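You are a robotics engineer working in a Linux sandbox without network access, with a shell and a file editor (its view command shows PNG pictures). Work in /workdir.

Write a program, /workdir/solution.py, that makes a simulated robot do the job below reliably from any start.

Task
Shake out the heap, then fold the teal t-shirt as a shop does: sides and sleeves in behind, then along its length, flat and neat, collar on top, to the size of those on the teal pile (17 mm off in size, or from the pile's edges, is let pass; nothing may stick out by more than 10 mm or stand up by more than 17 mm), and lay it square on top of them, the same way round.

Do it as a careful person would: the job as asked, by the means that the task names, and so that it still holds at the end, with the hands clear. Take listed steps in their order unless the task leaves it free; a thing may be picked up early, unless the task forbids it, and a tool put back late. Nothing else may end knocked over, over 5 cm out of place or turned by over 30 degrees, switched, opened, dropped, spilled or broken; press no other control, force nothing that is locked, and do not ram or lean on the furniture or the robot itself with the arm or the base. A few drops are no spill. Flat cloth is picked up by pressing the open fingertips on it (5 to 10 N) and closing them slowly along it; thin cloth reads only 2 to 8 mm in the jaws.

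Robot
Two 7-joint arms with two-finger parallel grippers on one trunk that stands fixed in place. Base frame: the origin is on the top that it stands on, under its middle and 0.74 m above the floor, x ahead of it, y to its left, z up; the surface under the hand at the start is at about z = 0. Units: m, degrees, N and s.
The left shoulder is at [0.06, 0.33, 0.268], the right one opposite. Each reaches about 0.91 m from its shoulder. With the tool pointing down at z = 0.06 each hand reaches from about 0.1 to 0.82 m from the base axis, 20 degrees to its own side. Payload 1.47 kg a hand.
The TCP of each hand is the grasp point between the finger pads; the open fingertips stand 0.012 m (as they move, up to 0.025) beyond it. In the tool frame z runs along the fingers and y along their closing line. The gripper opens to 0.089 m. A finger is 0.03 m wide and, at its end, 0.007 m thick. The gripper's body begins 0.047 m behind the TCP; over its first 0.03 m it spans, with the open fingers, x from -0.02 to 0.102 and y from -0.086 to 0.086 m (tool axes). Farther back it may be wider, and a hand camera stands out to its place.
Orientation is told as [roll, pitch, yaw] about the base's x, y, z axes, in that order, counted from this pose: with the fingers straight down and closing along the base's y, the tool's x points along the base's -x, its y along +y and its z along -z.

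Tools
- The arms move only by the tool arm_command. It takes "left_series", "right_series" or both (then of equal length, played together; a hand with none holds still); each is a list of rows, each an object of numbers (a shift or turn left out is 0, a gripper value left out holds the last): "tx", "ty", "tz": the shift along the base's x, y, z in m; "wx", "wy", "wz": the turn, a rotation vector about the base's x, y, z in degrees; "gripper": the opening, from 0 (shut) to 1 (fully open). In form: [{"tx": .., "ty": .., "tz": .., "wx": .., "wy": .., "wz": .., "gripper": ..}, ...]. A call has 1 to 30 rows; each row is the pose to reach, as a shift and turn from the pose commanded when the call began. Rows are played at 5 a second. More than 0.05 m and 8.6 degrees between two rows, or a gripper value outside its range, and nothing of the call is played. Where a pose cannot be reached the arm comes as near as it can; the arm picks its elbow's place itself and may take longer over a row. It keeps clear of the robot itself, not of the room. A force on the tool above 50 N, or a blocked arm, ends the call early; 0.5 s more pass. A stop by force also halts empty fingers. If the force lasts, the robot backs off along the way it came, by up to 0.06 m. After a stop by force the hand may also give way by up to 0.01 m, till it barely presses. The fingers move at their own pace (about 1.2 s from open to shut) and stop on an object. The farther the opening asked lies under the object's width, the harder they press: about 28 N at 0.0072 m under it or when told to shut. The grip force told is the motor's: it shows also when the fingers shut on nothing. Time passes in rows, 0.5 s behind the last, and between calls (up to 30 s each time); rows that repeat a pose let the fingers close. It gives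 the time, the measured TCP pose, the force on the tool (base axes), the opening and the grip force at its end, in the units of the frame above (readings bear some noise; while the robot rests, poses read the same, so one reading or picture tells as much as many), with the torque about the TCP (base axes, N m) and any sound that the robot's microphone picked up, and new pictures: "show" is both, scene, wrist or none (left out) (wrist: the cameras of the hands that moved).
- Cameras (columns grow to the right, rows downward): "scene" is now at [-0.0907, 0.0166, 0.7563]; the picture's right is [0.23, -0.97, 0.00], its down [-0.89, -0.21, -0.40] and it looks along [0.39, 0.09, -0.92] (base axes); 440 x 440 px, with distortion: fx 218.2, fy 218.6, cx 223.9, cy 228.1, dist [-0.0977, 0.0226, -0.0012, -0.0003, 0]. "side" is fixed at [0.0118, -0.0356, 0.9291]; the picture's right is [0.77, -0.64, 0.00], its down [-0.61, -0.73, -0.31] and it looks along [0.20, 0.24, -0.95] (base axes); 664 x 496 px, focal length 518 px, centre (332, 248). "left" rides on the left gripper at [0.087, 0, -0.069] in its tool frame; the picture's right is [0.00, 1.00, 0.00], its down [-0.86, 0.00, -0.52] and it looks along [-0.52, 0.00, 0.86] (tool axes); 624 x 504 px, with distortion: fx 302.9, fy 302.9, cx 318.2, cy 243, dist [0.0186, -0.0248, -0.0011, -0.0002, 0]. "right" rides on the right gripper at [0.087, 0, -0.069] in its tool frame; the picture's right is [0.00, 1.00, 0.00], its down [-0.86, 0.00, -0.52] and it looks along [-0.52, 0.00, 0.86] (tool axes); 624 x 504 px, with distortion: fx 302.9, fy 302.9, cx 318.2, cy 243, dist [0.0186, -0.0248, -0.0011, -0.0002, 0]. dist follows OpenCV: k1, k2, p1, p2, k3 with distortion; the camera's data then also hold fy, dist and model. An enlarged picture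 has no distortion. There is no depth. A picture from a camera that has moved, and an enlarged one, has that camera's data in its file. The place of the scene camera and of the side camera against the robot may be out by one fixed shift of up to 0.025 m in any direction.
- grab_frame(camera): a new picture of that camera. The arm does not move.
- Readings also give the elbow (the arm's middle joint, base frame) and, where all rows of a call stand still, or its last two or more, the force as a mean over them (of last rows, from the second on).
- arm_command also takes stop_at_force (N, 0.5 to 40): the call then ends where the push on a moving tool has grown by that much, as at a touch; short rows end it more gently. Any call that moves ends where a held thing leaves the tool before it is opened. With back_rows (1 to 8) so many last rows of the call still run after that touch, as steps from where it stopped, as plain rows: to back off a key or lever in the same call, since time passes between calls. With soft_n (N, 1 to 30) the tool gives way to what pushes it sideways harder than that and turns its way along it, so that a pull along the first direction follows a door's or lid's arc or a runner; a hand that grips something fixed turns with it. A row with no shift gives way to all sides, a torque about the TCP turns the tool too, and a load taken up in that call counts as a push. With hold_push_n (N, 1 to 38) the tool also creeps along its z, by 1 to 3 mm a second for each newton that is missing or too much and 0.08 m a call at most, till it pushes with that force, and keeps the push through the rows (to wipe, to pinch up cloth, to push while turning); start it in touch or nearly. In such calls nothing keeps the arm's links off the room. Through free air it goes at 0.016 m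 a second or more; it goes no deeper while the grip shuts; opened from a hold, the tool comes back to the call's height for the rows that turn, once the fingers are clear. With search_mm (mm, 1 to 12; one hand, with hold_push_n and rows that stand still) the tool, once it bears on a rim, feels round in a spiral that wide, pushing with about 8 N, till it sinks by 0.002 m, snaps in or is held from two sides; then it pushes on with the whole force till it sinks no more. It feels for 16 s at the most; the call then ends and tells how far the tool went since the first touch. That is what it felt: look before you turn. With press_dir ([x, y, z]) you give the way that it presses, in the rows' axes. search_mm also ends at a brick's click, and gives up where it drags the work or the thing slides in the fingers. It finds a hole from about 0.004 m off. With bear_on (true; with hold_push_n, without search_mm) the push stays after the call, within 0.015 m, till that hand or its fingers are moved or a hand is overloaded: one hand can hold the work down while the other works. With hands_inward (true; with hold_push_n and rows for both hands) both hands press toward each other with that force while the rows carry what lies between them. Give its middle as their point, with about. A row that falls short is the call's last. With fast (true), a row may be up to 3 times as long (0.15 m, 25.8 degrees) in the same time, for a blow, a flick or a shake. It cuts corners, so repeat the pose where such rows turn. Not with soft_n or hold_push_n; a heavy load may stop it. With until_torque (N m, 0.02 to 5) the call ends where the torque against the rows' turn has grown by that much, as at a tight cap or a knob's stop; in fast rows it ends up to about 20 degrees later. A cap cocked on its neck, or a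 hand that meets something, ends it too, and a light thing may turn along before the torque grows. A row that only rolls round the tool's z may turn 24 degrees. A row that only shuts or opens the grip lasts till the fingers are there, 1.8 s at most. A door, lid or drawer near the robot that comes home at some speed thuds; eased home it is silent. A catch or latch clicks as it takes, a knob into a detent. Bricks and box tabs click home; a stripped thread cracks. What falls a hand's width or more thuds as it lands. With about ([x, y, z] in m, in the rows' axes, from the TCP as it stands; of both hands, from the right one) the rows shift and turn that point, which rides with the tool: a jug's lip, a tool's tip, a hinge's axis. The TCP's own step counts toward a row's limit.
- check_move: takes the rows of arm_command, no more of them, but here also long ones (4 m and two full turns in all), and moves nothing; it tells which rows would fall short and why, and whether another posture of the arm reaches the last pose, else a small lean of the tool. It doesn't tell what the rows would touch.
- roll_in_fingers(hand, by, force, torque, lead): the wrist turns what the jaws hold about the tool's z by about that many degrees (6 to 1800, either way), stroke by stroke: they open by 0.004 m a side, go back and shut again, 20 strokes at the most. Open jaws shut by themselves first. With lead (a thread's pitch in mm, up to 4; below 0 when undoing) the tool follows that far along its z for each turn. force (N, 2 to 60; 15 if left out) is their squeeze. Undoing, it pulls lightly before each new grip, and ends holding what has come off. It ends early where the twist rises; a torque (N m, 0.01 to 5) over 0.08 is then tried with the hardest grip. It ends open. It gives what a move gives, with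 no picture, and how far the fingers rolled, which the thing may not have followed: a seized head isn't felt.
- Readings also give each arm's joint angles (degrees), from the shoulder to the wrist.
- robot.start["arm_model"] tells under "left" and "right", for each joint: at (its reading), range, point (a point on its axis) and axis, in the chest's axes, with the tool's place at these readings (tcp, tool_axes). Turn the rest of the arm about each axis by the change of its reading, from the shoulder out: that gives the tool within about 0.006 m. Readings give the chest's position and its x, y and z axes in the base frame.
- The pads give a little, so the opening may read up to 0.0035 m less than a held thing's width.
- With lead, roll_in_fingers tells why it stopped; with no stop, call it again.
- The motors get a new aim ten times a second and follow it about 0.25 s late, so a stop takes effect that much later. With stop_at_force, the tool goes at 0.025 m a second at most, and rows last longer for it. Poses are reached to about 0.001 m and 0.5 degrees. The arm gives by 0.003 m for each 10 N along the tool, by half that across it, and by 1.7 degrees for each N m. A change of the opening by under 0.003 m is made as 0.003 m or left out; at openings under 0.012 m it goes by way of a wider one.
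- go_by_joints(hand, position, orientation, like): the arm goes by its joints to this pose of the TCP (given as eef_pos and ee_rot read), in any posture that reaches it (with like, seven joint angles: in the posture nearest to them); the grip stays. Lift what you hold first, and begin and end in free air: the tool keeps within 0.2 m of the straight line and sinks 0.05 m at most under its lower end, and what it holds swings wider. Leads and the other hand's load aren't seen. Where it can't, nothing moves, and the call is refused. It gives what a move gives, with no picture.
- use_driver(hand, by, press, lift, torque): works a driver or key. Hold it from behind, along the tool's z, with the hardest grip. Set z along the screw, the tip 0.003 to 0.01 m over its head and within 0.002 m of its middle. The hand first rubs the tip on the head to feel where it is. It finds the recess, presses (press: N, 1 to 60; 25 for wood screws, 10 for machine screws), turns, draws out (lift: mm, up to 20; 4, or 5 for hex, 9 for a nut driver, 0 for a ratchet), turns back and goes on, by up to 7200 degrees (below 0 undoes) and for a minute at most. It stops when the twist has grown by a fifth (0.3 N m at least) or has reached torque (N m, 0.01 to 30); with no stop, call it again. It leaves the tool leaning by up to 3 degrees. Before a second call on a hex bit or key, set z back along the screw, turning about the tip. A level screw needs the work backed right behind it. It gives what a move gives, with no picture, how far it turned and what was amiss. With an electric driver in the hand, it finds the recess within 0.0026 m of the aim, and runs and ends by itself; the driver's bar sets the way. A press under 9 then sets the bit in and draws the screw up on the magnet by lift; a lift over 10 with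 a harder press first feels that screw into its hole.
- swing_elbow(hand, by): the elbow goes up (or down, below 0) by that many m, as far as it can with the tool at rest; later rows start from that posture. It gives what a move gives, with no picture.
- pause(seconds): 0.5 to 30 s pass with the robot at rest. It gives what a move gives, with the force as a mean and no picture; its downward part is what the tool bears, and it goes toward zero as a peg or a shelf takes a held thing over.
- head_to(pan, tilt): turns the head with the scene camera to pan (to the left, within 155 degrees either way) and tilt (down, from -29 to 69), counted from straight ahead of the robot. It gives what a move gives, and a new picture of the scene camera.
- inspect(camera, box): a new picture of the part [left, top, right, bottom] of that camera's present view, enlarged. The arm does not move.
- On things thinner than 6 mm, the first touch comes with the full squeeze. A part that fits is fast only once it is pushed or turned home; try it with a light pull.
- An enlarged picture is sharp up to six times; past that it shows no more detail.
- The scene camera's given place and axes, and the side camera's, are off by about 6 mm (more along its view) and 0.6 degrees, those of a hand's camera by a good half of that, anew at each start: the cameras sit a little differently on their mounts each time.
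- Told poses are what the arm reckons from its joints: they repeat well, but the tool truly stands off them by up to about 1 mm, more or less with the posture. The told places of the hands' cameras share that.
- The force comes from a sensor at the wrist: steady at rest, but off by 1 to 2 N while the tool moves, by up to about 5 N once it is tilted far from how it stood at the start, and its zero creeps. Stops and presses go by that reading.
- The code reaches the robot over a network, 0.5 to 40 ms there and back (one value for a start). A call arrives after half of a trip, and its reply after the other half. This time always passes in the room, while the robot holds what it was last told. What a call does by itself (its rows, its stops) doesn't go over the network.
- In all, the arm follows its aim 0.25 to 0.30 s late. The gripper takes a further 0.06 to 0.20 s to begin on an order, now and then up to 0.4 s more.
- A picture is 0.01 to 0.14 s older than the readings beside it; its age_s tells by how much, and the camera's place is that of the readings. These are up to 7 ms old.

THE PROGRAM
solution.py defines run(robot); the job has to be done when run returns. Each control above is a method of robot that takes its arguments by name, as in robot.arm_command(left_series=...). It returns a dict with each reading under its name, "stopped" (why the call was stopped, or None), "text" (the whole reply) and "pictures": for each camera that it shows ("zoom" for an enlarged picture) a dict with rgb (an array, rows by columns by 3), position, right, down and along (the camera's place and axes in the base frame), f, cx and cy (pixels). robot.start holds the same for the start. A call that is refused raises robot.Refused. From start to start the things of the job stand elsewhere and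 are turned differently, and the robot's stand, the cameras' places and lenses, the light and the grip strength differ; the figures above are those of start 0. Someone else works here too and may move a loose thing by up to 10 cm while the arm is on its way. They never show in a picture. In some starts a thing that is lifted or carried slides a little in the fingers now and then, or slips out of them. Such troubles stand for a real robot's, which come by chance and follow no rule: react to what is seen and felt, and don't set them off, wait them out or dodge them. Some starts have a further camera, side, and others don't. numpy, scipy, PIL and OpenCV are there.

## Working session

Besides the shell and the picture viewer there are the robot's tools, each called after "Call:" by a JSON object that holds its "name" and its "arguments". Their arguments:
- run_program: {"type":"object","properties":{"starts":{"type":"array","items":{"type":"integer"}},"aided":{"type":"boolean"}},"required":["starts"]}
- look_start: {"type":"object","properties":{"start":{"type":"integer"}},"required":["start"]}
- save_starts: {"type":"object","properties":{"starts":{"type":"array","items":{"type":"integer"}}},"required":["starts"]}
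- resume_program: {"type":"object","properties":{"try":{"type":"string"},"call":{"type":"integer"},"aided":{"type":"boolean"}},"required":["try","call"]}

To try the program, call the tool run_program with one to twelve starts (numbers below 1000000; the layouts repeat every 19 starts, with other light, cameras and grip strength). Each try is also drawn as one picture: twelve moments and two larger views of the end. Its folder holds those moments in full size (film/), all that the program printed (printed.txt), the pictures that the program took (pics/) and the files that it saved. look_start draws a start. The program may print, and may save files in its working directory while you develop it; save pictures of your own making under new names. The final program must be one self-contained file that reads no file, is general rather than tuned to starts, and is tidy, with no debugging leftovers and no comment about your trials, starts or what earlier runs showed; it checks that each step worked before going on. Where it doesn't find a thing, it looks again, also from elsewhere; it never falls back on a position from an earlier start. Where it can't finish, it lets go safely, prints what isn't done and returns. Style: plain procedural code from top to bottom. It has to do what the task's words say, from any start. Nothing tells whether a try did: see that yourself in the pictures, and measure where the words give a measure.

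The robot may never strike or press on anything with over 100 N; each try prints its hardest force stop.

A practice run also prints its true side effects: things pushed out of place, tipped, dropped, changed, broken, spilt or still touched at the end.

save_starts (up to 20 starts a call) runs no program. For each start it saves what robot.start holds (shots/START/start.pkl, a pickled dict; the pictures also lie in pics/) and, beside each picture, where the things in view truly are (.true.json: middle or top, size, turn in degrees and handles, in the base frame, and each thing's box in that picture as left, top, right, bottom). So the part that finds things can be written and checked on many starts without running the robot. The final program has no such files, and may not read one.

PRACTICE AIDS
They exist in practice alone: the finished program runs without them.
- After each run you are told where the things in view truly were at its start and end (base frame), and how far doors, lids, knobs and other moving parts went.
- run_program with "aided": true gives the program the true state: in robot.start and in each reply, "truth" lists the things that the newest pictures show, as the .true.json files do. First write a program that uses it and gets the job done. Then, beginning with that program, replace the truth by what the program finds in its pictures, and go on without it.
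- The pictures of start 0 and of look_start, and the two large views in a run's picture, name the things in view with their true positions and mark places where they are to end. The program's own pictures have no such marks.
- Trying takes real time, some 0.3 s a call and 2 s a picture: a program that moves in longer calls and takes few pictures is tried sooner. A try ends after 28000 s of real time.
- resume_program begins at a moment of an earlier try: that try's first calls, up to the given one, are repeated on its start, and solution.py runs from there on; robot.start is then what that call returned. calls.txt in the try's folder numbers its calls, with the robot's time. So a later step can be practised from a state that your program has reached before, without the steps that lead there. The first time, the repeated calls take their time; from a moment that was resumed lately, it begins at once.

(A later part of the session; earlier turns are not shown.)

View /tmp/a.png

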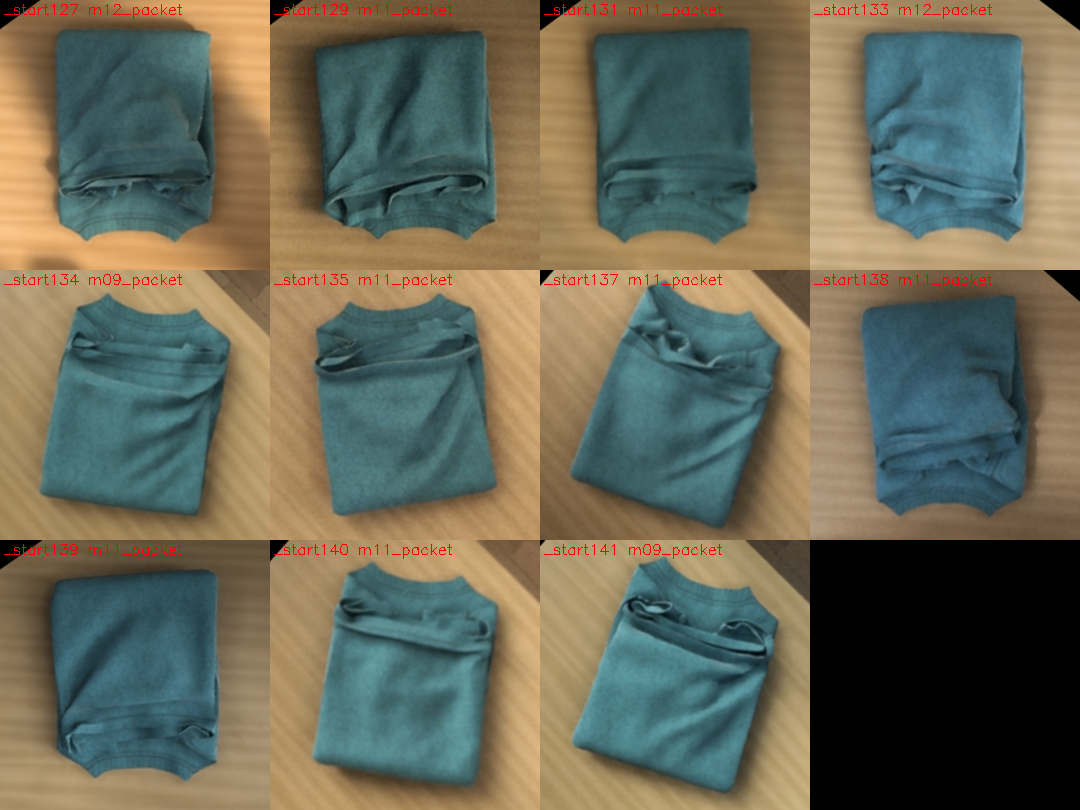

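```bash
cd /workdir; wc -l src/*; cat src/a_body.py
```

```text
   216 src/a_body.py
   362 src/b_motion.py
   238 src/c_see.py
  1109 src/d_job.py
    12 src/t.py
    38 src/t_back.py
    60 src/t_flap.py
    38 src/t_ik.py
    12 src/t_plain.py
    63 src/t_push.py
    36 src/t_push2.py
    50 src/t_trouble.py
   108 src/x_debug.py
   229 src/x_first.py
    65 src/x_see.py
  2636 total
import itertools

import cv2
import numpy as np
from scipy.spatial.transform import Rotation as Rot

HANDS = ('left', 'right')
OTHER = {'left': 'right', 'right': 'left'}
BASE = {'left': np.array([0.06, 0.33]), 'right': np.array([0.06, -0.33])}
SHOULDER_Z = 0.268
DOWN = np.diag([-1.0, 1.0, -1.0])
FULL = 0.089
SHELF_Z, SHELF_DEPTH = 0.70, 0.24       # room left along the wall behind the table for what hangs on it
S = {}


# ---------------------------------------------------------------- geometry
# A "stance" of a hand is [x, y, z, cam, tilt_x, tilt_y]: the lowest edge of the shut fingertips, the
# direction of its camera side and the way and angle that its fingertips lean (degrees).

def unit(a):
    return np.stack([np.cos(np.radians(a)), np.sin(np.radians(a))], -1)


def angle(v):
    v = np.asarray(v)
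    return np.degrees(np.arctan2(v[..., 1], v[..., 0]))


def wrap(a):
    return (a + 180.0) % 360.0 - 180.0


def norm(v):
    return np.linalg.norm(v, axis=-1)


def normed(v):
    return v / np.maximum(norm(v), 1e-9)[..., None]


def left_of(v):
    return np.stack([-v[..., 1], v[..., 0]], -1)


def dot(a, b):
    return np.sum(a * b, -1)


def middle(o):
    return (o.max(0) + o.min(0)) / 2


def ring(centre, radius):
    return centre + radius * unit(np.arange(0.0, 360.0, 30.0))


def stance(h, xy, z, cam=None, tilt=(0.0, 0.0)):
    az = angle(np.asarray(xy)[:2] - BASE[h])
    return np.array([xy[0], xy[1], z, az if cam is None else az + wrap(cam - az), tilt[0], tilt[1]])


def raised(V, dz):
    return V + np.array([0, 0, dz, 0, 0, 0])


def tip_offset(R):
    edge = np.clip(6 * R[..., 2, :2], -1, 1) * [0.015, 0.007]
    return 0.0245 * R[..., 2] - edge[..., :1] * R[..., 0] - edge[..., 1:] * R[..., 1]


def tool_pose(V):
    """TCP place and tool axes of stances."""
    V = np.asarray(V, float)
    flat = V.reshape(-1, 6)
    zero = np.zeros(len(flat))
    swing = Rot.from_rotvec(np.stack([flat[:, 5], -flat[:, 4], zero], 1), degrees=True)
    twist = Rot.from_rotvec(np.stack([zero, zero, flat[:, 3] + 180], 1), degrees=True)
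    R = ((swing * twist).as_matrix() @ DOWN).reshape(V.shape[:-1] + (3, 3))
    return V[..., :3] - tip_offset(R), R


def steadied(V):
    """A path of stances, shifted so that the spot of the fingertips that bears first keeps to it while their lean changes."""
    across = tool_pose(V)[1][..., 0]
    edge = 0.015 * np.clip(6 * across[..., 2:], -1, 1)
    return np.concatenate([V[..., :2] - (edge - edge[..., :1, :]) * across[..., :2], V[..., 2:]], -1)


def stance_of(h, p, R):
    tilt = normed(R[:2, 2]) * np.degrees(np.arccos(np.clip(-R[2, 2], -1, 1)))
    swing = Rot.from_rotvec([tilt[1], -tilt[0], 0], degrees=True).as_matrix()
    tips = p + tip_offset(R)
    return stance(h, tips, tips[2], angle((swing.T @ R)[:, 0]), tilt)


# ---------------------------------------------------------------- room for the arms
HAND_BALLS = np.array([[0, 0, 0], [0, 0.035, -0.06], [0, -0.035, -0.06], [0.085, 0, -0.08],
                       [0, 0, -0.11], [0, 0, -0.175], [0, 0, -0.24]])
RADII = np.array([0.02, 0.035, 0.035, 0.032, 0.048, 0.045, 0.05,
                  0.06, 0.05, 0.05, 0.06, 0.08, 0.07, 0.07, 0.09, 0.07, 0.065])
SPACING = RADII[:, None] + RADII
SPACING[5:9, 12:] += 0.015       # the robot keeps a wrist farther from the other arm's shoulder than the balls do
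SPACING = np.maximum(SPACING, SPACING.T)
WALL_DOUBT = np.where(np.arange(len(RADII)) > 8, 0.03, 0.0)       # an elbow swings toward walls that only the head has seen


def limbs(h, V):
    """Balls that cover the arm with its elbow on top, and how far (m) its joints stay from their limits."""
    p, R = tool_pose(V)
    z = R[..., 2]
    shoulder = np.r_[BASE[h], SHOULDER_Z]
    flange = p - 0.247 * z
    fore = normed((flange - shoulder) * [1, 1, 0]) + [0, 0, 0.3]
    for _ in range(6):
        side = normed(fore - dot(fore, z)[..., None] * z)
        wrist = flange - 0.076 * side
        out = normed((wrist - shoulder) * [1, 1, 0])
        W = dot(wrist - shoulder, out) + 1j * (wrist[..., 2] - SHOULDER_Z)
        D = np.abs(W)
        E = 0.2977 * W / D * np.exp(1j * np.arccos(np.clip((D * D - 0.0347) / (0.5954 * D), -1, 1)))
        f = (W - E) / np.abs(W - E) * np.exp(-0.2225j)
        fore = f.real[..., None] * out + f.imag[..., None] * [0, 0, 1]
    arm = np.stack([W, W - 0.09 * f, W - 0.18 * f, W - 0.27 * f, E, 0.68 * E, 0.36 * E, 0 * E, 0 * E - 0.11j, 0 * E - 0.21j], -1)
    arm = shoulder + arm.real[..., None] * out[..., None, :] + arm.imag[..., None] * [0, 0, 1]
    hand = p[..., None, :] + np.einsum('...ij,kj->...ki', R, HAND_BALLS)
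    bend = np.degrees(np.arccos(np.clip(dot(fore, z), -1, 1)))
    roll = np.degrees(np.arccos(np.clip(dot(side, R[..., 0]), -1, 1)))
    up = normed([0, 0, 1] - fore[..., 2:] * fore)
    twist = np.degrees(np.arccos(np.clip(-dot(normed(z - dot(z, fore)[..., None] * fore), up), -1, 1)))
    joints = np.minimum.reduce([0.645 - D, (D - 0.175) / 1.5, (W.real - 0.07) / 2, (bend - 8) / 400, (160 - roll) / 800, (95 - twist) / 600])
    return np.concatenate([hand, arm], -2), joints


def room_around(P):
    """Least room (m) that an arm's balls leave to the walls, the shelf, the mast and the arm itself."""
    gaps = np.hypot(P[..., 0] - np.clip(P[..., 0], -0.08, np.where(P[..., 2] < 0.2, 0.05, 0.0)), P[..., 1]) - 0.035
    for normal, offset, wall in S['edges']:
        if wall:
            a = offset + 0.01 - P[..., :2] @ normal
            shelf = np.hypot(np.maximum(a - SHELF_DEPTH, 0), np.maximum(SHELF_Z - P[..., 2], 0))
            gaps = np.minimum.reduce([gaps, a - WALL_DOUBT, shelf if wall == 'back' else a])
    gaps[..., 1:7] = np.minimum(gaps[..., 1:7], P[..., 1:7, 2] + 0.02)
    own = norm(P[..., :7, None, :] - P[..., None, 14:, :]) - RADII[:7, None] - RADII[14:]
    return np.minimum((gaps - RADII)[..., :12].min(-1), own.min((-1, -2)) + 0.015)


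def slack(h, V):
    """Least room (m) that stances leave, to the joints' limits and around the arm."""
    P, joints = limbs(h, V)
    return np.minimum(room_around(P), joints)


def apart(L, R):
    """Least distance between the two arms, from their balls."""
    L, R = L.astype(np.float32), R.astype(np.float32)
    d2 = dot(L, L)[..., :, None] + dot(R, R)[..., None, :] - 2 * L @ np.swapaxes(R, -1, -2)
    return (np.sqrt(np.maximum(d2, 0)) - SPACING).min((-1, -2))


ENOUGH = 0.025
HOVER = 0.06
NO_SPINS = (0.0,), (0.0,)
# Leans of a hand about its closing line, at the beginning and the end of a path.
ANY_LEAN = [(a, b) for a in range(-40, 51, 10) for b in range(-40, 51, 10) if abs(a - b) <= 50]
STEADY_LEAN = [(a, a) for a in range(-40, 41, 5)]
SLOW_LEAN = [(a, a + b) for a in range(-40, 41, 5) for b in (0, 15, -15, 30, -30) if abs(a + b) <= 50]


def with_hover(V):
    return np.concatenate([V, raised(V[..., [0, -1], :], HOVER)], -2)


def postures(h, way, keep, spins=(0.0,), leans=ANY_LEAN):
    """The best ways for a hand to follow a path of stances, leaning about its closing line, either side forward, turned by one of the spins."""
    az = angle(way[:, :2] - BASE[h])
    spin, flip, a, b = np.array([(s, f, a, b) for s in spins for f in (0.0, 180.0) for a, b in leans if a == b or len(way) > 1]).T
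    V = np.tile(way, (len(spin), 1, 1))
    V[..., 3] += (az[0] + wrap(way[0, 3] + spin + flip - az[0]) - way[0, 3])[:, None]
    V[..., 4:] += np.linspace(a, b, len(way)).T[..., None] * unit(V[..., 3])
    V = steadied(V)
    costs = (np.abs(a) + np.abs(b) + (1 if leans is ANY_LEAN else 4) * np.abs(a - b) + 2 * np.abs(spin)) * 6e-5 + np.abs(V[..., 3] - az).max(1) * 2e-5
    costs += 0.03 * max(norm(way[:, :2] - BASE[h]).max() - 0.45, 0)
    room = np.minimum(slack(h, with_hover(V)).min(1), ENOUGH)
    order = np.argsort(costs - room)
    rank = np.where(flip[order] > 0, np.cumsum(flip[order] > 0), np.cumsum(flip[order] == 0))
    best = order[rank <= keep]
    return V[best], room[best], costs[best]


def share_out(ways, keep=40, spins=NO_SPINS, orders=(HANDS, HANDS[::-1]), leans=ANY_LEAN):
    """Gives one or two paths to the hands. Returns the room that this leaves and each hand's stances, in the paths' order."""
    found = []
    for order in orders:
        sets = {h: postures(h, way, keep, spin, leans) for h, way, spin in zip(order, ways, spins)}
        if len(ways) == 1:
            V, room, cost = sets[order[0]]
            found.append((room[0] - cost[0], room[0], {order[0]: V[0]}))
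            continue
        (VL, room_l, cost_l), (VR, room_r, cost_r) = sets['left'], sets['right']
        room = np.minimum(room_l[:, None], room_r)
        if room.max() > -0.03:
            L, R = limbs('left', with_hover(VL))[0], limbs('right', with_hover(VR))[0]
            room = np.minimum(room, apart(L[:, None], R[None]).min(-1))
        else:
            room = room - 0.2
        score = room - cost_l[:, None] - cost_r
        i, j = np.unravel_index(score.argmax(), score.shape)
        found.append((score[i, j], room[i, j], {h: VL[i] if h == 'left' else VR[j] for h in order}))
    return max(found, key=lambda f: f[0])[1:]


def room_along(legs):
    """Least room that both arms have on straight ways through these legs."""
    ways = {h: np.concatenate([np.linspace(a[h], b[h], 6) for a, b in zip(legs, legs[1:])]) for h in HANDS}
    return min(min(slack(h, ways[h]).min() for h in HANDS), apart(*(limbs(h, ways[h])[0] for h in HANDS)).min())
```

```bash
cd /workdir; cat src/b_motion.py
```

```text
# ---------------------------------------------------------------- moving
class Halt(Exception):
    """A move or a grasp did not come off; the step may be tried again."""


class Slip(Halt):
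    """The cloth left a hand on the way; holds the legs that were still to go."""

    def __str__(self):
        return 'the cloth left a hand'


class Spoilt(Exception):
    """The shirt does not lie as a step needs it; it has to be shaken out anew."""


def measured(h):
    r = S['last']
    return np.array(r[h + '_eef_pos']), Rot.from_euler('xyz', r[h + '_ee_rot'], degrees=True).as_matrix() @ DOWN


def take_reading(reply, hands=()):
    """Keeps a reply; the named hands are from now on taken to be aimed where they stand."""
    S['last'] = reply
    for h in hands:
        S['aim'][h] = stance_of(h, *measured(h))
    return reply


def force(h):
    return np.array(S['last'][h + '_wrist_force'])


def opening(h):
    return S['last'][h + '_finger_gap']


def forward(h, q):
    """TCP place, tool axes and the joints' points and axes at these joint angles."""
    model = S['model'][h]
    turns = Rot.from_rotvec(normed(np.array(model['axis'])) * np.subtract(q, model['at'])[:, None], degrees=True).as_matrix()
    R, t, points, axes = np.eye(3), np.array(S['chest']), [], []
    for a, p, turn in zip(model['axis'], model['point'], turns):
        points.append(R @ p + t)
        axes.append(R @ a)
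        t, R = t + R @ (p - turn @ p), R @ turn
    return R @ np.array(model['tcp']) + t, R @ np.array(model['tool_axes']).T, np.array(points), np.array(axes)


def joint_step(h, q, p, R, free=slice(None)):
    """The least change of the free joints that takes the tool toward a pose."""
    t, Q, points, axes = forward(h, q)
    miss = np.r_[p - t, 0.3 * Rot.from_matrix(R @ Q.T).as_rotvec()]
    J = np.r_[np.cross(axes, t - points).T, 0.3 * axes.T][:, free]
    change = np.degrees(J.T @ np.linalg.solve(J @ J.T + 2e-5 * np.eye(6), miss))
    return change * min(1.0, 20.0 / max(np.abs(change).max(), 1e-9))


def upright_posture(h, V):
    """Joint angles for a stance, with the elbow on top."""
    p, R = tool_pose(V)
    sign = -1.0 if h == 'left' else 1.0
    az = angle((p - 0.2 * R[:, 2])[:2] - BASE[h])
    q = np.array([sign * az, 10.0, 0.0, 110.0, 0.0, 60.0, sign * wrap(az - V[3])])
    free = [0, 1, 3, 4, 5, 6]
    for _ in range(40):
        q[free] += joint_step(h, q, p, R, free)
    return wrap(q)


def jump(robot, h, V):
    """Goes by joints to a stance, in the posture with the elbow on top."""
    p, R = tool_pose(V)
    rpy = Rot.from_matrix(R @ DOWN.T).as_euler('xyz', degrees=True)
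    reply = take_reading(robot.go_by_joints(hand=h, position=p.tolist(), orientation=rpy.tolist(), like=upright_posture(h, V).tolist()))
    remark(reply)  #dbg
    S['aim'][h] = V
    if reply['stopped']:
        take_reading(reply, [h])
        raise Halt('an arm was stopped')


def centre_elbow(robot, h):
    """Brings an elbow back on top: by the joints where the hand may sway as much as that takes, else by a swing."""
    V = S['aim'][h]
    sway = max(min(0.25 * V[2], slack(h, V)), 0.003) if opening(h) > 0.012 else 0.004
    for swung in (False, True):
        halfway = (np.array(S['last'][h + '_joint angles']) + upright_posture(h, V)) / 2
        if V[2] > 0.04 and norm(forward(h, halfway)[0] - tool_pose(V)[0]) < sway:
            try:
                return jump(robot, h, V)
            except robot.Refused as why:  #dbg
                log('      refused', why)  #dbg
            except robot.Refused:
                pass
        if not swung:
            take_reading(robot.swing_elbow(hand=h, by=0.15))


def foreseen(h, way):
    """The balls that cover an arm as it follows stances: with the elbow on top, and as it drifts from its present posture."""
    q = np.array(S['last'][h + '_joint angles'])
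    way = np.vstack([S['aim'][h], way])
    on_top = limbs(h, way)[0]
    P = on_top.copy()
    for k, V in enumerate(way):
        for pose in zip(*tool_pose(np.linspace(way[max(k - 1, 0)], V, 4)[1:])):
            q += joint_step(h, q, *pose)
        _, _, points, axes = forward(h, q)
        fore = axes[4] * np.sign(axes[4] @ (points[4] - points[3]))
        P[k, 7:11] = points[4] - np.outer([0, 0.09, 0.18, 0.27], fore)
        P[k, 11:14] = points[1] + np.outer([1, 0.68, 0.36], points[3] - points[1])
    return on_top, P


def mind_elbows(robot, rows):
    """Brings elbows back on top that are about to drift too near to something. Returns how many rows can then be played."""
    count = len(next(iter(rows.values())))
    centred = []
    while True:
        balls = {h: foreseen(h, rows.get(h, np.zeros((0, 6)))) for h in HANDS}
        safe, rooms = {}, []
        for h in HANDS:
            drift = norm(balls[h][0][:, 11] - balls[h][1][:, 11])
            planned, room = (np.minimum(room_around(P), apart(P, balls[OTHER[h]][1])) for P in balls[h])
            S['drift'][h] = drift[0] if h in centred else min(S['drift'][h], drift[0])
            bad = drift > S['drift'][h] + np.where(room < np.minimum(planned - 0.008, 0.02), 0.012, 0.11 if h in rows else 1.0)
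            safe[h] = min(int(np.argmax(np.r_[bad[1:], True])), count) if len(bad) > 1 else count
            rooms += [room] * (h in rows)
            if h in centred or safe[h] < 2 and safe[h] < count: log('      elbow', h, S['last']['time'], np.round(drift[:3], 3), np.round(room[:3], 3))  #dbg
        due = [h for h in HANDS if safe[h] < min(2, count) and h not in centred]
        if not due:
            size = min(max(min(safe.values()), 2), count)
            if min(room[1:size + 1].min() for room in rooms) < 0.002: log('      tight', S['last']['time'], [np.round(room[[0, room[:size + 1].argmin()]], 3) for room in rooms])  #dbg
            if any(room[1:size + 1].min() < min(room[0] - 0.002, -0.018) for room in rooms):
                raise Halt('the way is not free')
            return size
        centre_elbow(robot, due[0])
        centred.append(due[0])


def play(robot, rows, gaps, **options):
    """Plays rows of stances (hand -> array) with their openings (hand -> list)."""
    count, k = len(next(iter(rows.values()))), 0
    while k < count:
        size = 30 if 'fast' in options else mind_elbows(robot, {h: V[k:k + 30] for h, V in rows.items()})
        part = {h: V[k:k + size] for h, V in rows.items()}
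        series = {}
        for h, V in part.items():
            p0, R0 = tool_pose(S['aim'][h])
            p, R = tool_pose(V)
            steps = np.c_[p - p0, Rot.from_matrix(R @ R0.T).as_rotvec(degrees=True)]
            series[h + '_series'] = [dict(zip(('tx', 'ty', 'tz', 'wx', 'wy', 'wz'), map(float, s))) for s in steps]
            for row, gap in zip(series[h + '_series'], gaps[h][k:]):
                if gap is not None:
                    row['gripper'] = min(float(gap) / FULL, 1.0)
        reply = take_reading(robot.arm_command(**series, **options))
        remark(reply)  #dbg
        if reply['stopped'] or 'out of reach' in reply['text']:
            take_reading(reply, rows)
            if 'left the tool' not in str(reply['stopped']):
                raise Halt('an arm was stopped')
            k += int(sum(norm(V[:, :3] - S['aim'][h][:3]) + np.abs(wrap(V[:, 3] - S['aim'][h][3])) / 200 for h, V in part.items()).argmin())
            for h, V in rows.items():
                S['aim'][h][3] = V[k, 3] + wrap(S['aim'][h][3] - V[k, 3])
            raise Slip([dict({h: V[i] for h, V in rows.items()}, gap=next(iter(gaps.values()))[i]) for i in range(k, count)])
        for h, V in part.items():
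            S['aim'][h] = np.array(V[-1])
        k += size


def glide(robot, *legs, step=0.045, turn=8.0, **options):
    """Goes through legs (hand -> stance). A leg may also give 'gap', its own 'step' and its least 'rows'."""
    hands = [h for h in HANDS if any(h in leg for leg in legs)]
    now = {h: S['aim'][h] for h in hands}
    rows, gaps = {h: [] for h in hands}, {h: [] for h in hands}
    for leg in legs:
        count = leg.get('rows', 1)
        for h in hands:
            p, R = tool_pose(np.linspace(now[h], leg.get(h, now[h]), 5))
            turned = np.degrees(Rot.from_matrix(R[1:] @ np.swapaxes(R[:-1], 1, 2)).magnitude())
            count = max(count, 4 * norm(np.diff(p, axis=0)).max() / leg.get('step', step), 4 * turned.max() / turn)
        count = int(np.ceil(count))
        for h in hands:
            rows[h] += list(np.linspace(now[h], leg.get(h, now[h]), count + 1)[1:])
            gaps[h] += [leg.get('gap') if h in leg else None] * count
            now[h] = rows[h][-1]
    play(robot, {h: np.array(V) for h, V in rows.items()}, gaps, **options)


def past_slips(robot, *legs, **options):
    """Goes through legs, and goes on where the robot stops because cloth left a hand."""
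    while legs:
        try:
            legs = glide(robot, *legs, **options)
        except Slip as slip:
            legs = slip.args[0][1:]


def grip(robot, hands, gap):
    take_reading(robot.arm_command(**{h + '_series': [{'gripper': gap / FULL}] for h in hands}))


def round_base(h, A, B, f):
    """Stances between two others, on a curve round the arm's base."""
    ends = []
    for V in (A, B):
        az, out = angle(V[:2] - BASE[h]), normed(V[:2] - BASE[h])
        ends.append([norm(V[:2] - BASE[h]), az, V[2], wrap(V[3] - az), V[4:] @ out, V[4:] @ left_of(out)])
    r, az, z, cam, ahead, aside = (np.array(ends[0]) + np.outer(f, np.subtract(ends[1], ends[0]))).T
    out = unit(az)
    V = np.c_[BASE[h] + r[:, None] * out, z, az + cam, ahead[:, None] * out + aside[:, None] * left_of(out)]
    V[:, 3] += A[3] - (ends[0][1] + ends[0][3])
    return V


def resting(h):
    out = unit(30.0 if h == 'left' else -3.0)
    return stance(h, BASE[h] + 0.36 * out, 0.2, tilt=5 * out)


def slack_alone(h, V):
    """Least room (m) that stances leave while the other arm rests."""
    P, joints = limbs(h, V)
    return np.minimum.reduce([room_around(P), joints, apart(P, limbs(OTHER[h], resting(OTHER[h]))[0])])


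def travel(robot, goals, gap=None):
    """Takes empty hands through free air to stances. The other hand, unless it is shut, makes way if it has to."""
    start = dict(S['aim'])
    goals = {h: V for h, V in goals.items() if np.abs(V - start[h]).max() > 1e-6} or goals
    f = np.linspace(0, 1, 7)[1:]
    rest = {h: resting(h) for h in HANDS}
    plans = []
    for aside in ({}, rest) if len(goals) == 1 else ({},):
        end = {**start, **aside, **goals}
        lifted = {h: raised(V, max(HOVER - V[2], 0)) if end[h] is not V else V for h, V in start.items()}
        plans.append([lifted, end])
        for h in HANDS:
            o = OTHER[h]
            plans.append([lifted, {h: end[h], o: lifted[o]}, end])
            plans.append([lifted, {h: rest[h], o: end[o]}, end])
            plans.append([lifted, {h: rest[h], o: lifted[o]}, {h: rest[h], o: end[o]}, end])
    shut = [h for h in HANDS if h not in goals and opening(h) < 0.012]
    best = None
    for plan in [plan for plan in plans if all(leg[h] is start[h] for leg in plan for h in shut)]:
        ways = {h: np.concatenate([round_base(h, a[h], b[h], f) for a, b in zip(plan, plan[1:])]) for h in HANDS}
        between = apart(*(limbs(h, ways[h])[0] for h in HANDS))
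        room = np.minimum.reduce([slack(h, ways[h]) for h in HANDS] + [between])
        length = np.maximum(*(norm(np.diff(ways[h][:, :3], axis=0)) for h in HANDS)).sum()
        score = min(room.min(), ENOUGH) + 0.3 * min(room[-1], ENOUGH) + 0.1 * min(between[1:-2].min(), 0.08) - 0.005 * length - 0.001 * len(plan)
        if best is None or score > best[0]:
            best = score, plan, ways, room.min()
    _, plan, ways, room = best
    if room < 0.005: log('   travel room', round(room, 3), len(plan))  #dbg
    if room < min(room_along([start, start]), 0.0) - 0.01:
        raise Halt('there is no free way')
    moving = [h for h in HANDS if np.abs(ways[h] - start[h]).max() > 1e-6] or list(goals)
    marks = {h: np.vstack([plan[0][h], ways[h]])[::2] for h in moving}
    for h in moving:
        marks[h][:, 3] = np.unwrap(marks[h][:, 3], period=360)
    legs = [dict({h: marks[h][i] for h in moving}, gap=gap if i else None) for i in range(len(marks[moving[0]]))]
    glide(robot, *legs[all(plan[0][h][2] == start[h][2] for h in moving):], step=0.049, turn=8.4)
    for h in moving:
        V = S['aim'][h]
        S['aim'][h] = stance(h, V, V[2], V[3], V[4:])


def through(marks, spacing=0.04):
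    """Places along the straight lines through some marks."""
    marks = np.array(marks, float)
    return np.vstack([marks[0]] + [np.linspace(a, b, int(norm(b - a) / spacing) + 2)[1:] for a, b in zip(marks, marks[1:])])


def free_way(h, points, cam=None):
    """Stances at these places that lean toward or away from the arm's base as little and as evenly as leaves it room."""
    leans = np.arange(-40, 71, 2.0)
    V = np.array([[stance(h, p, p[2], cam)] * len(leans) for p in points])
    V[..., 4:] = leans[:, None] * normed(V[..., :2] - BASE[h])
    wrist = norm(limbs(h, V)[0][..., 7, :2] - BASE[h])
    costs = np.abs(leans) * 2e-4 + 2 * np.maximum(ENOUGH - slack(h, V), 0) + 0.6 * np.maximum(0.15 - wrist, 0)
    change = 3e-4 * np.maximum(np.abs(leans[:, None] - leans) - 6, 0) ** 2
    for k in range(1, len(V)):
        costs[k] += (costs[k - 1] + change).min(1)
    best = [costs[-1].argmin()]
    for k in range(len(V) - 2, -1, -1):
        best.insert(0, (costs[k] + change[best[0]]).argmin())
    return V[np.arange(len(V)), best]


CAMERA = np.array([0.087, 0, -0.069])
CAMERA_AXES = np.array([[0, 1, 0], [-0.856, 0, -0.517], [-0.517, 0, 0.856]])


def clear_of_fingers(u, v):
    """How far directions in a hand camera's view lie from its open fingers and from the picture's borders."""
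    u = np.abs(u)
    past = np.maximum.reduce([0.13 - v, np.minimum(0.68 - v, 0.32 - u), 0.7 * (u - 0.42 - v)])
    return np.minimum.reduce([past, 1.0 - u, v + 0.78])


def viewpoint(points, height, hands=HANDS, sway=0.0):
    """A hand and a stance from which its camera, at a height, has a free view of these places, also when shifted sideways by sway."""
    rim = hull(points)
    rim = np.linspace(rim, np.roll(rim, 1, 0), 4)[1:].transpose(1, 0, 2).reshape(-1, 2)[::len(rim) // 12 + 1]
    target, half = middle(points), np.ptp(points, axis=0).mean() / 2
    lean, turn, aim = np.array(list(itertools.product(np.arange(-12.0, 46.0, 6.0), np.arange(-120.0, 121.0, 15.0), (-28, -23, -18, -13)))).T
    options = []
    for h in hands:
        cam = angle(target - BASE[h]) + turn
        ahead = np.tan(np.radians(lean + aim))
        V = np.c_[np.zeros((len(lean), 3)), cam, lean[:, None] * unit(cam)]
        p, R = tool_pose(V)
        eye = np.c_[target - (ahead * height)[:, None] * unit(cam), np.full(len(lean), height)]
        V[:, :3] = eye - R @ CAMERA - p
        rays = (np.c_[rim, np.zeros(len(rim))] - eye[:, None]) @ R @ CAMERA_AXES.T
        framed = clear_of_fingers(rays[..., 0] / rays[..., 2], rays[..., 1] / rays[..., 2]).min(1)
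        balls = limbs(h, V)[0]
        down = np.clip(1 - balls[:, 12:, 2:] / height, 0, 1)
        sight = norm(balls[:, 12:, :2] - eye[:, None, :2] - down * (target - eye[:, None, :2])) - RADII[12:] - down[..., 0] * half
        other = limbs(OTHER[h], resting(OTHER[h]) if len(hands) == 2 else S['aim'][OTHER[h]])[0]
        room = np.minimum.reduce([slack(h, V), norm(balls[:, 7, :2] - BASE[h]) - 0.13 - sway, apart(balls, other) - 0.01]) - 0.5 * sway
        effort = np.maximum(norm(V[:, :3] - S['aim'][h][:3]) / 0.25, np.abs(wrap(S['aim'][h][3] - angle(S['aim'][h][:2] - BASE[h])) - turn) / 42)
        score = (np.minimum(room, ENOUGH) + 0.3 * np.minimum(sight.min(1), 0) + 0.3 * np.minimum(framed - 0.05, 0)
                 - 0.02 * np.abs(ahead) - 3e-5 * np.abs(turn) - 0.002 * effort)
        options.append((score.max(), h, V[score.argmax()]))
    _, h, V = max(options, key=lambda option: option[0])
    return h, stance(h, V, V[2], V[3], V[4:])


# ---------------------------------------------------------------- taking and letting go of cloth
def press(robot, spots, push, tolerance=1.7):
    """Comes down from above on stances and corrects their height till each hand bears with this force."""
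    zero = {h: force(h)[2] for h in spots}
    aim = dict(spots)
    glide(robot, {h: raised(V, 0.014) for h, V in aim.items()}, dict(aim, rows=2))
    for _ in range(4):
        felt = {h: force(h)[2] - zero[h] for h in spots}
        log('   press', {h[0]: (round(float(felt[h]), 1), round(float(aim[h][2]), 4)) for h in spots})  #dbg
        if all(abs(f - push) < tolerance for f in felt.values()):
            break
        aim = {h: raised(aim[h], np.clip((f - push) * 0.00055, -0.004, 0.006) - (0.001 if f < 0.7 else 0)) for h, f in felt.items()}
        glide(robot, dict(aim, rows=2))


def pinch(robot, spots, inward, gap, push=7.0, least=0.0014):
    """Presses the open fingertips on the cloth at stances and shuts them; a hand that misses tries farther inward."""
    travel(robot, {h: raised(V, HOVER) for h, V in spots.items()}, gap)
    S['seen'] = None
    for _ in range(3):
        press(robot, spots, push)
        grip(robot, spots, 0.0)
        tell('pinched', list(spots))  #dbg
        spots = {h: V + np.r_[0.004 * inward[h], 0, 0, 0, 0] for h, V in spots.items() if opening(h) < least}
        if not spots:
            return
        gap, push = gap + 0.008, push + 1.0
        glide(robot, dict({h: raised(S['aim'][h], 0.006) for h in spots}, gap=0.012, rows=2),
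              dict({h: raised(V, 0.03) for h, V in spots.items()}, gap=gap, rows=3))
    raise Halt('the fingers did not get hold of the cloth')
```

```bash
cd /workdir; cat src/c_see.py; cat src/t.py
```

```text
# ---------------------------------------------------------------- pictures
def project(pic, P):
    d = np.asarray(P, float) - pic['position']
    z = d @ pic['along']
    x, y = d @ pic['right'] / np.maximum(z, 1e-3), d @ pic['down'] / np.maximum(z, 1e-3)
    r2 = x * x + y * y
    if pic.get('dist') is not None:
        k1, k2, p1, p2, k3 = pic['dist']
        s = 1 + k1 * r2 + k2 * r2 ** 2 + k3 * r2 ** 3
        x, y = x * s + 2 * p1 * x * y + p2 * (r2 + 2 * x * x), y * s + p1 * (r2 + 2 * y * y) + 2 * p2 * x * y
    uv = np.stack([pic['f'] * x + pic['cx'], pic.get('fy', pic['f']) * y + pic['cy']], -1)
    return np.where(((z < 0.01) | (r2 > 2.6))[..., None], -1e4, uv)


def grid(centre, half, cell):
    """Places on a square of the table, with x along the columns and y along the rows."""
    a = np.arange(-half, half + cell / 2, cell)
    return np.stack(np.meshgrid(centre[0] + a, centre[1] + a), -1)


def sample(pic, image, G, z=0.0):
    """What an image of this picture shows at places of a grid, at height z."""
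    uv = project(pic, np.dstack([G, np.broadcast_to(z, G.shape[:2])])).astype(np.float32)
    return cv2.remap(image.astype(np.float32), uv[..., 0], uv[..., 1], cv2.INTER_LINEAR)


def blur(image, sigma):
    return cv2.GaussianBlur(image.astype(np.float32), (0, 0), sigma)


def opened(mask, size):
    return cv2.morphologyEx(mask.astype(np.uint8), cv2.MORPH_OPEN, np.ones((size, size), np.uint8)) > 0


def grown(mask, size):
    return cv2.dilate(mask.astype(np.uint8), np.ones((size, size), np.uint8)) > 0


def tealness(pic):
    r, g, b = blur(pic['rgb'], 0.8).transpose(2, 0, 1)
    return (np.minimum(g, 1.25 * b) - r) / (g + r + 20)


def shading(pic, fine, coarse):
    light = np.log(pic['rgb'].mean(2) + 5)
    return blur(light, fine) - blur(light, coarse)


def past_fingers(pic):
    """The part of a hand camera's picture that its open fingers leave free."""
    v, u = np.indices(pic['rgb'].shape[:2])
    return clear_of_fingers((u - pic['cx']) / pic['f'], (v - pic['cy']) / pic['f']) > 0


def patches(mask, G, least=0.004):
    """Outlines of the patches in a mask that cover at least that area, the largest first."""
    cell = G[0, 1, 0] - G[0, 0, 0]
    found = cv2.findContours(mask.astype(np.uint8), cv2.RETR_EXTERNAL, cv2.CHAIN_APPROX_NONE)[0]
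    found = sorted((c for c in found if cv2.contourArea(c) * cell ** 2 >= least), key=cv2.contourArea, reverse=True)
    return [G[c[:, 0, 1], c[:, 0, 0]] for c in found]


def filled(o, G):
    cells = np.round((o - G[0, 0]) / (G[0, 1, 0] - G[0, 0, 0])).astype(np.int32)
    return cv2.fillPoly(np.zeros(G.shape[:2], np.uint8), [cells], 1) > 0


def hull(o):
    return cv2.convexHull(o.astype(np.float32))[:, 0]


def area(o):
    return cv2.contourArea(o.astype(np.float32))


def depth_in(o, p):
    return cv2.pointPolygonTest(o.astype(np.float32), (float(p[0]), float(p[1])), True)


def extent(o, p, u, half=0.008):
    """How far an outline reaches from p along u, within a narrow lane."""
    lane = np.abs((o - p) @ left_of(u)) < half
    if not lane.any():
        raise Spoilt('the cloth does not lie as it should')
    far = (o[lane] - p) @ u
    return float(np.median(far[far > far.max() - 0.02]))


def straightest(points, guess, span, both=True, cell=0.001):
    """The direction near a guess along which the points (and, with both, across which) line up best."""
    def sharpness(a):
        bins = [np.bincount(((c - c.min()) / cell).astype(int) + 8, minlength=1) for c in (points @ unit(a + 90), points @ unit(a))]
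        return sum(np.sum(np.convolve(b, np.hanning(11)) ** 2) for b in bins[:1 + both])
    return max(guess + np.arange(-span, span + 0.1, 0.5), key=sharpness)


def heights(pics, G, low, high):
    """Height of the surface over a grid, from two pictures of a hand camera."""
    grains = [shading(pic, 0.8, 3) for pic in pics]
    levels = np.arange(low, high, 0.0015)
    scores = []
    for z in levels:
        a, b = (sample(pic, grain, G, z) for pic, grain in zip(pics, grains))
        scores.append(blur(a * b, 5) / np.sqrt(blur(a * a, 5) * blur(b * b, 5) + 1e-12))
    return cv2.medianBlur(levels[np.argmax(scores, 0)].astype(np.float32), 5)


MOUNT_SHIFTS = np.array(list(itertools.product(range(-9, 10), range(-7, 8), range(-12, 18)))) / 1000


def note_mount(h, pic):
    """Scores the shifts of a hand camera on its mount by how well they fit the edges of the open fingers in a picture."""
    p, R = measured(h)
    k = np.linspace(0, 1, 12)[:, None]
    edges = np.vstack([[-0.011, 0, 0.012] + k * [0.022, 0, 0], [0.015, 0, 0.006] - k * [0, 0, 0.028]])
    rim = np.vstack([edges + [0, side * opening(h) / 2, 0] for side in (1, -1)])
    light = blur(np.log(pic['rgb'].mean(2) + 10), 1.0)
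    slope = np.clip(np.roll(light, -2, 1) - np.roll(light, 2, 1), -0.5, 0.5)
    uv = project(pic, p + (rim - MOUNT_SHIFTS[:, None]) @ R.T).astype(np.float32)
    S['fit'][h] += (cv2.remap(slope, uv[..., 0], uv[..., 1], cv2.INTER_LINEAR) * -np.sign(rim[:, 1])).mean(1)
    weights = np.maximum(S['fit'][h] - 0.9 * S['fit'][h].max(), 0) + 1e-12
    S['mount'][h] = weights @ MOUNT_SHIFTS / weights.sum()
    log('   mount', h, np.round(S['mount'][h] * 1000, 1), round(S['fit'][h].max(), 2)) if S['fit'][h].max() < 1.2 else 0  #dbg


# ---------------------------------------------------------------- the table
ROOM = grid([0.4, 0.2], 0.95, 0.01)


def past_robot(pic):
    """The part of a picture that the arms and the mast leave free."""
    chains = [(np.array([[0, 0, 0], [-0.02, 0, 0.68]]), 0.045)]
    for h in HANDS:
        tcp, _, joints, _ = forward(h, S['last'][h + '_joint angles'])
        chains.append((np.vstack([np.r_[BASE[h], 0], joints[1:], tcp]), 0.095))
    free = np.ones(pic['rgb'].shape[:2], np.uint8)
    for chain, radius in chains:
        for p in np.linspace(chain[:-1], chain[1:], 12).reshape(-1, 3):
            u, v = project(pic, p)
            depth = (p - pic['position']) @ pic['along']
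            if u > -1e3 and depth > 0.3:
                cv2.circle(free, (int(u), int(v)), int(pic['f'] * radius / depth), 0, -1)
    return free > 0


def top_view(pic, usable):
    """A picture laid on the table's plane: what it sees, its warmth, its greenness and its teal."""
    r, g, b = np.log(blur(pic['rgb'], 1.0) + 3).transpose(2, 0, 1)
    return dict(seen=sample(pic, usable, ROOM) > 0.99, warm=sample(pic, r - b, ROOM),
                green=sample(pic, blur(g - 0.6 * r - 0.4 * b, 1.5), ROOM), teal=sample(pic, tealness(pic), ROOM) > 0.06)


def edge_lengths(view, normal):
    """For each offset along a normal, the length of line at which the table's colour gives way to another."""
    def at(name, k):
        return cv2.warpAffine(view[name].astype(np.float32), np.c_[np.eye(2), -k * normal], view[name].shape[::-1])
    usable = (at('plain', -1.5) > 0.99) & (at('plain', 1.5) > 0.99) & (at('warm', -1.5) > view['wood'] - 0.15)
    step = sum(np.clip((at(name, -1.5) - at(name, 1.5))[usable] / size, -1, 1) for name, size in (('warm', 0.2), ('green', 0.04)))
    return np.bincount(np.round(ROOM[usable] @ normal / 0.01).astype(int) + 200, step, 400) * 0.005


def table_edges(head_views, hand_views, near):
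    """The table's edges as (outward normal, offset, wall). A wall is the one at the table's 'back' or one at an 'end'."""
    views = []
    for view in head_views + hand_views:
        plain = view['seen'] & ~grown(view['teal'], 5)
        close = plain & (norm(ROOM - near) < 0.45)
        if close.sum() > 200:
            wood = np.percentile(view['warm'][close], 70)
            views.append(dict(view, wood=wood, plain=plain & ~grown(view['warm'] > wood + 0.4, 5), rough=any(view is v for v in head_views)))
    def lengths(a):
        return sum(np.convolve(edge_lengths(v, unit(a)), [0.1, 0.25, 0.3, 0.25, 0.1] if v['rough'] else [1.0], 'same') for v in views)
    def strength(a):
        return sum(lengths(a + turn).max() ** 2 for turn in (0, 90, 180, 270))
    along = max(np.arange(0.0, 90.0, 2.0), key=strength)
    along = max(along + np.arange(-1.5, 1.6, 0.5), key=strength)
    lines = []
    for a in along + np.array([0, 90, 180, 270]):
        found = lengths(a)
        found[:int(max(p @ unit(a) for p in (near, *BASE.values())) / 0.01) + 208] = 0
        k = np.argmax(found * np.linspace(1.6, 0.4, 400))
        if found[k] > 0.04:
            lines.append((unit(a), (k - 200) * 0.01, found[k]))
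    over = np.array([ROOM @ normal - offset for normal, offset, _ in lines])
    edges = []
    for i, (normal, offset, length) in enumerate(lines):
        beyond = (over[i] > 0.03) & (over[i] < 0.25) & (np.delete(over, i, 0) < -0.05).all(0)
        before = (over < -0.03).all(0) & (over[i] > -0.25)
        drops = [np.median(tone[before & v['plain']]) - tone[beyond & v['plain']]
                 for v in views if (before & v['plain']).any() for tone in [v['warm'] - 4.5 * v['green']]]
        greyer, all_greyer = np.percentile(np.concatenate(drops), [50, 20]) if sum(map(len, drops)) > 50 else (0.0, 0.0)
        log('   edge', int(angle(normal)), round(offset, 2), round(greyer, 2), round(length, 2))  #dbg
        if greyer > 0.11 or length > 0.3:
            edges.append((normal, offset, bool(greyer > 0.11 and all_greyer > 0.04)))
    backs = [wall and any(not w and n @ normal < -0.9 and o + offset < 1.0 for n, o, w in edges) for normal, offset, wall in edges]
    return [(normal, offset, wall and ('back' if back or not any(backs) else 'end')) for (normal, offset, wall), back in zip(edges, backs)]


# ---------------------------------------------------------------- the shirt in a picture
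def body_frame(o, e):
    """Middle of the hem, direction to the collar and the body's width, from an outline and a rough direction."""
    for _ in range(2):
        s = o @ e - np.percentile(o @ e, 5)
        sides = o[(s > 0.035) & (s < 0.19)]
        if len(sides) < 20:
            raise Spoilt('the shirt does not lie open')
        e = unit(straightest(sides, angle(e), 20, both=False))
    t = sides @ left_of(e)
    mid = (t.max() + t.min()) / 2
    low, high = np.median(t[t < mid]), np.median(t[t > mid])
    centre = (sides @ e).mean() * e + (low + high) / 2 * left_of(e)
    return centre - extent(o, centre, -e, 0.07) * e, e, high - low


def print_mask(teal, red, inside):
    return ~grown(~inside, 5) & (teal < 0.55 * np.median(teal[inside])) & (red > 1.2 * np.median(red[inside]))


def printed(pic, o, z):
    """Outlines of the print within a piece of teal cloth, the largest first."""
    G = grid(middle(o), np.ptp(o, axis=0).max() / 2 + 0.01, 0.001)
    return patches(print_mask(sample(pic, tealness(pic), G, z), sample(pic, pic['rgb'][..., 0], G, z), filled(o, G)), G, 1e-5)


def print_pose(pic, o, z):
    """Middle of the printed disc and the direction across the wings in it, if they show."""
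    marks = printed(pic, o, z)
    if not marks or not 0.004 < area(marks[0]) < 0.011:
        return None
    G = grid(middle(marks[0]), 0.09, 0.001)
    emblem = filled(marks[0], G)
    disc = cv2.morphologyEx(emblem.astype(np.uint8), cv2.MORPH_OPEN, cv2.getStructuringElement(cv2.MORPH_ELLIPSE, (51, 51))) > 0
    wings = G[emblem & ~grown(disc, 11)]
    if not disc.any() or len(wings) < 30:
        return None
    return G[disc].mean(0), np.linalg.svd(wings - wings.mean(0), full_matrices=False)[2][1]


P = dict(hem_in=0.014, taut=0.008, speed=0.04, side=dict(gap=0.03, rise=0.8, wipe=(0.016, 0.008)), side_in=0.004, slant=0.14,
         side_c=np.array([0.011, 0.008]), narrower=(0.012, 0.004), sleeve_z=0.018,
         shorter=-0.003, len=dict(gap=0.036, scoop=6, rise=0.6, wipe=(0.018, 0.002)), len_c=0.045, len_in=0.016, bite=0.018, tip=25, cgap=0.05, cpush=6.5, c_in=0.01, c_z=0.027,
         c_half=0.066, c_taut=0.003, pat_gap=0.025, tries=6, rounds=-1, pat_push=8.0)


def vary(k):
    pass
def trouble(robot, step, setbacks):
    pass
```

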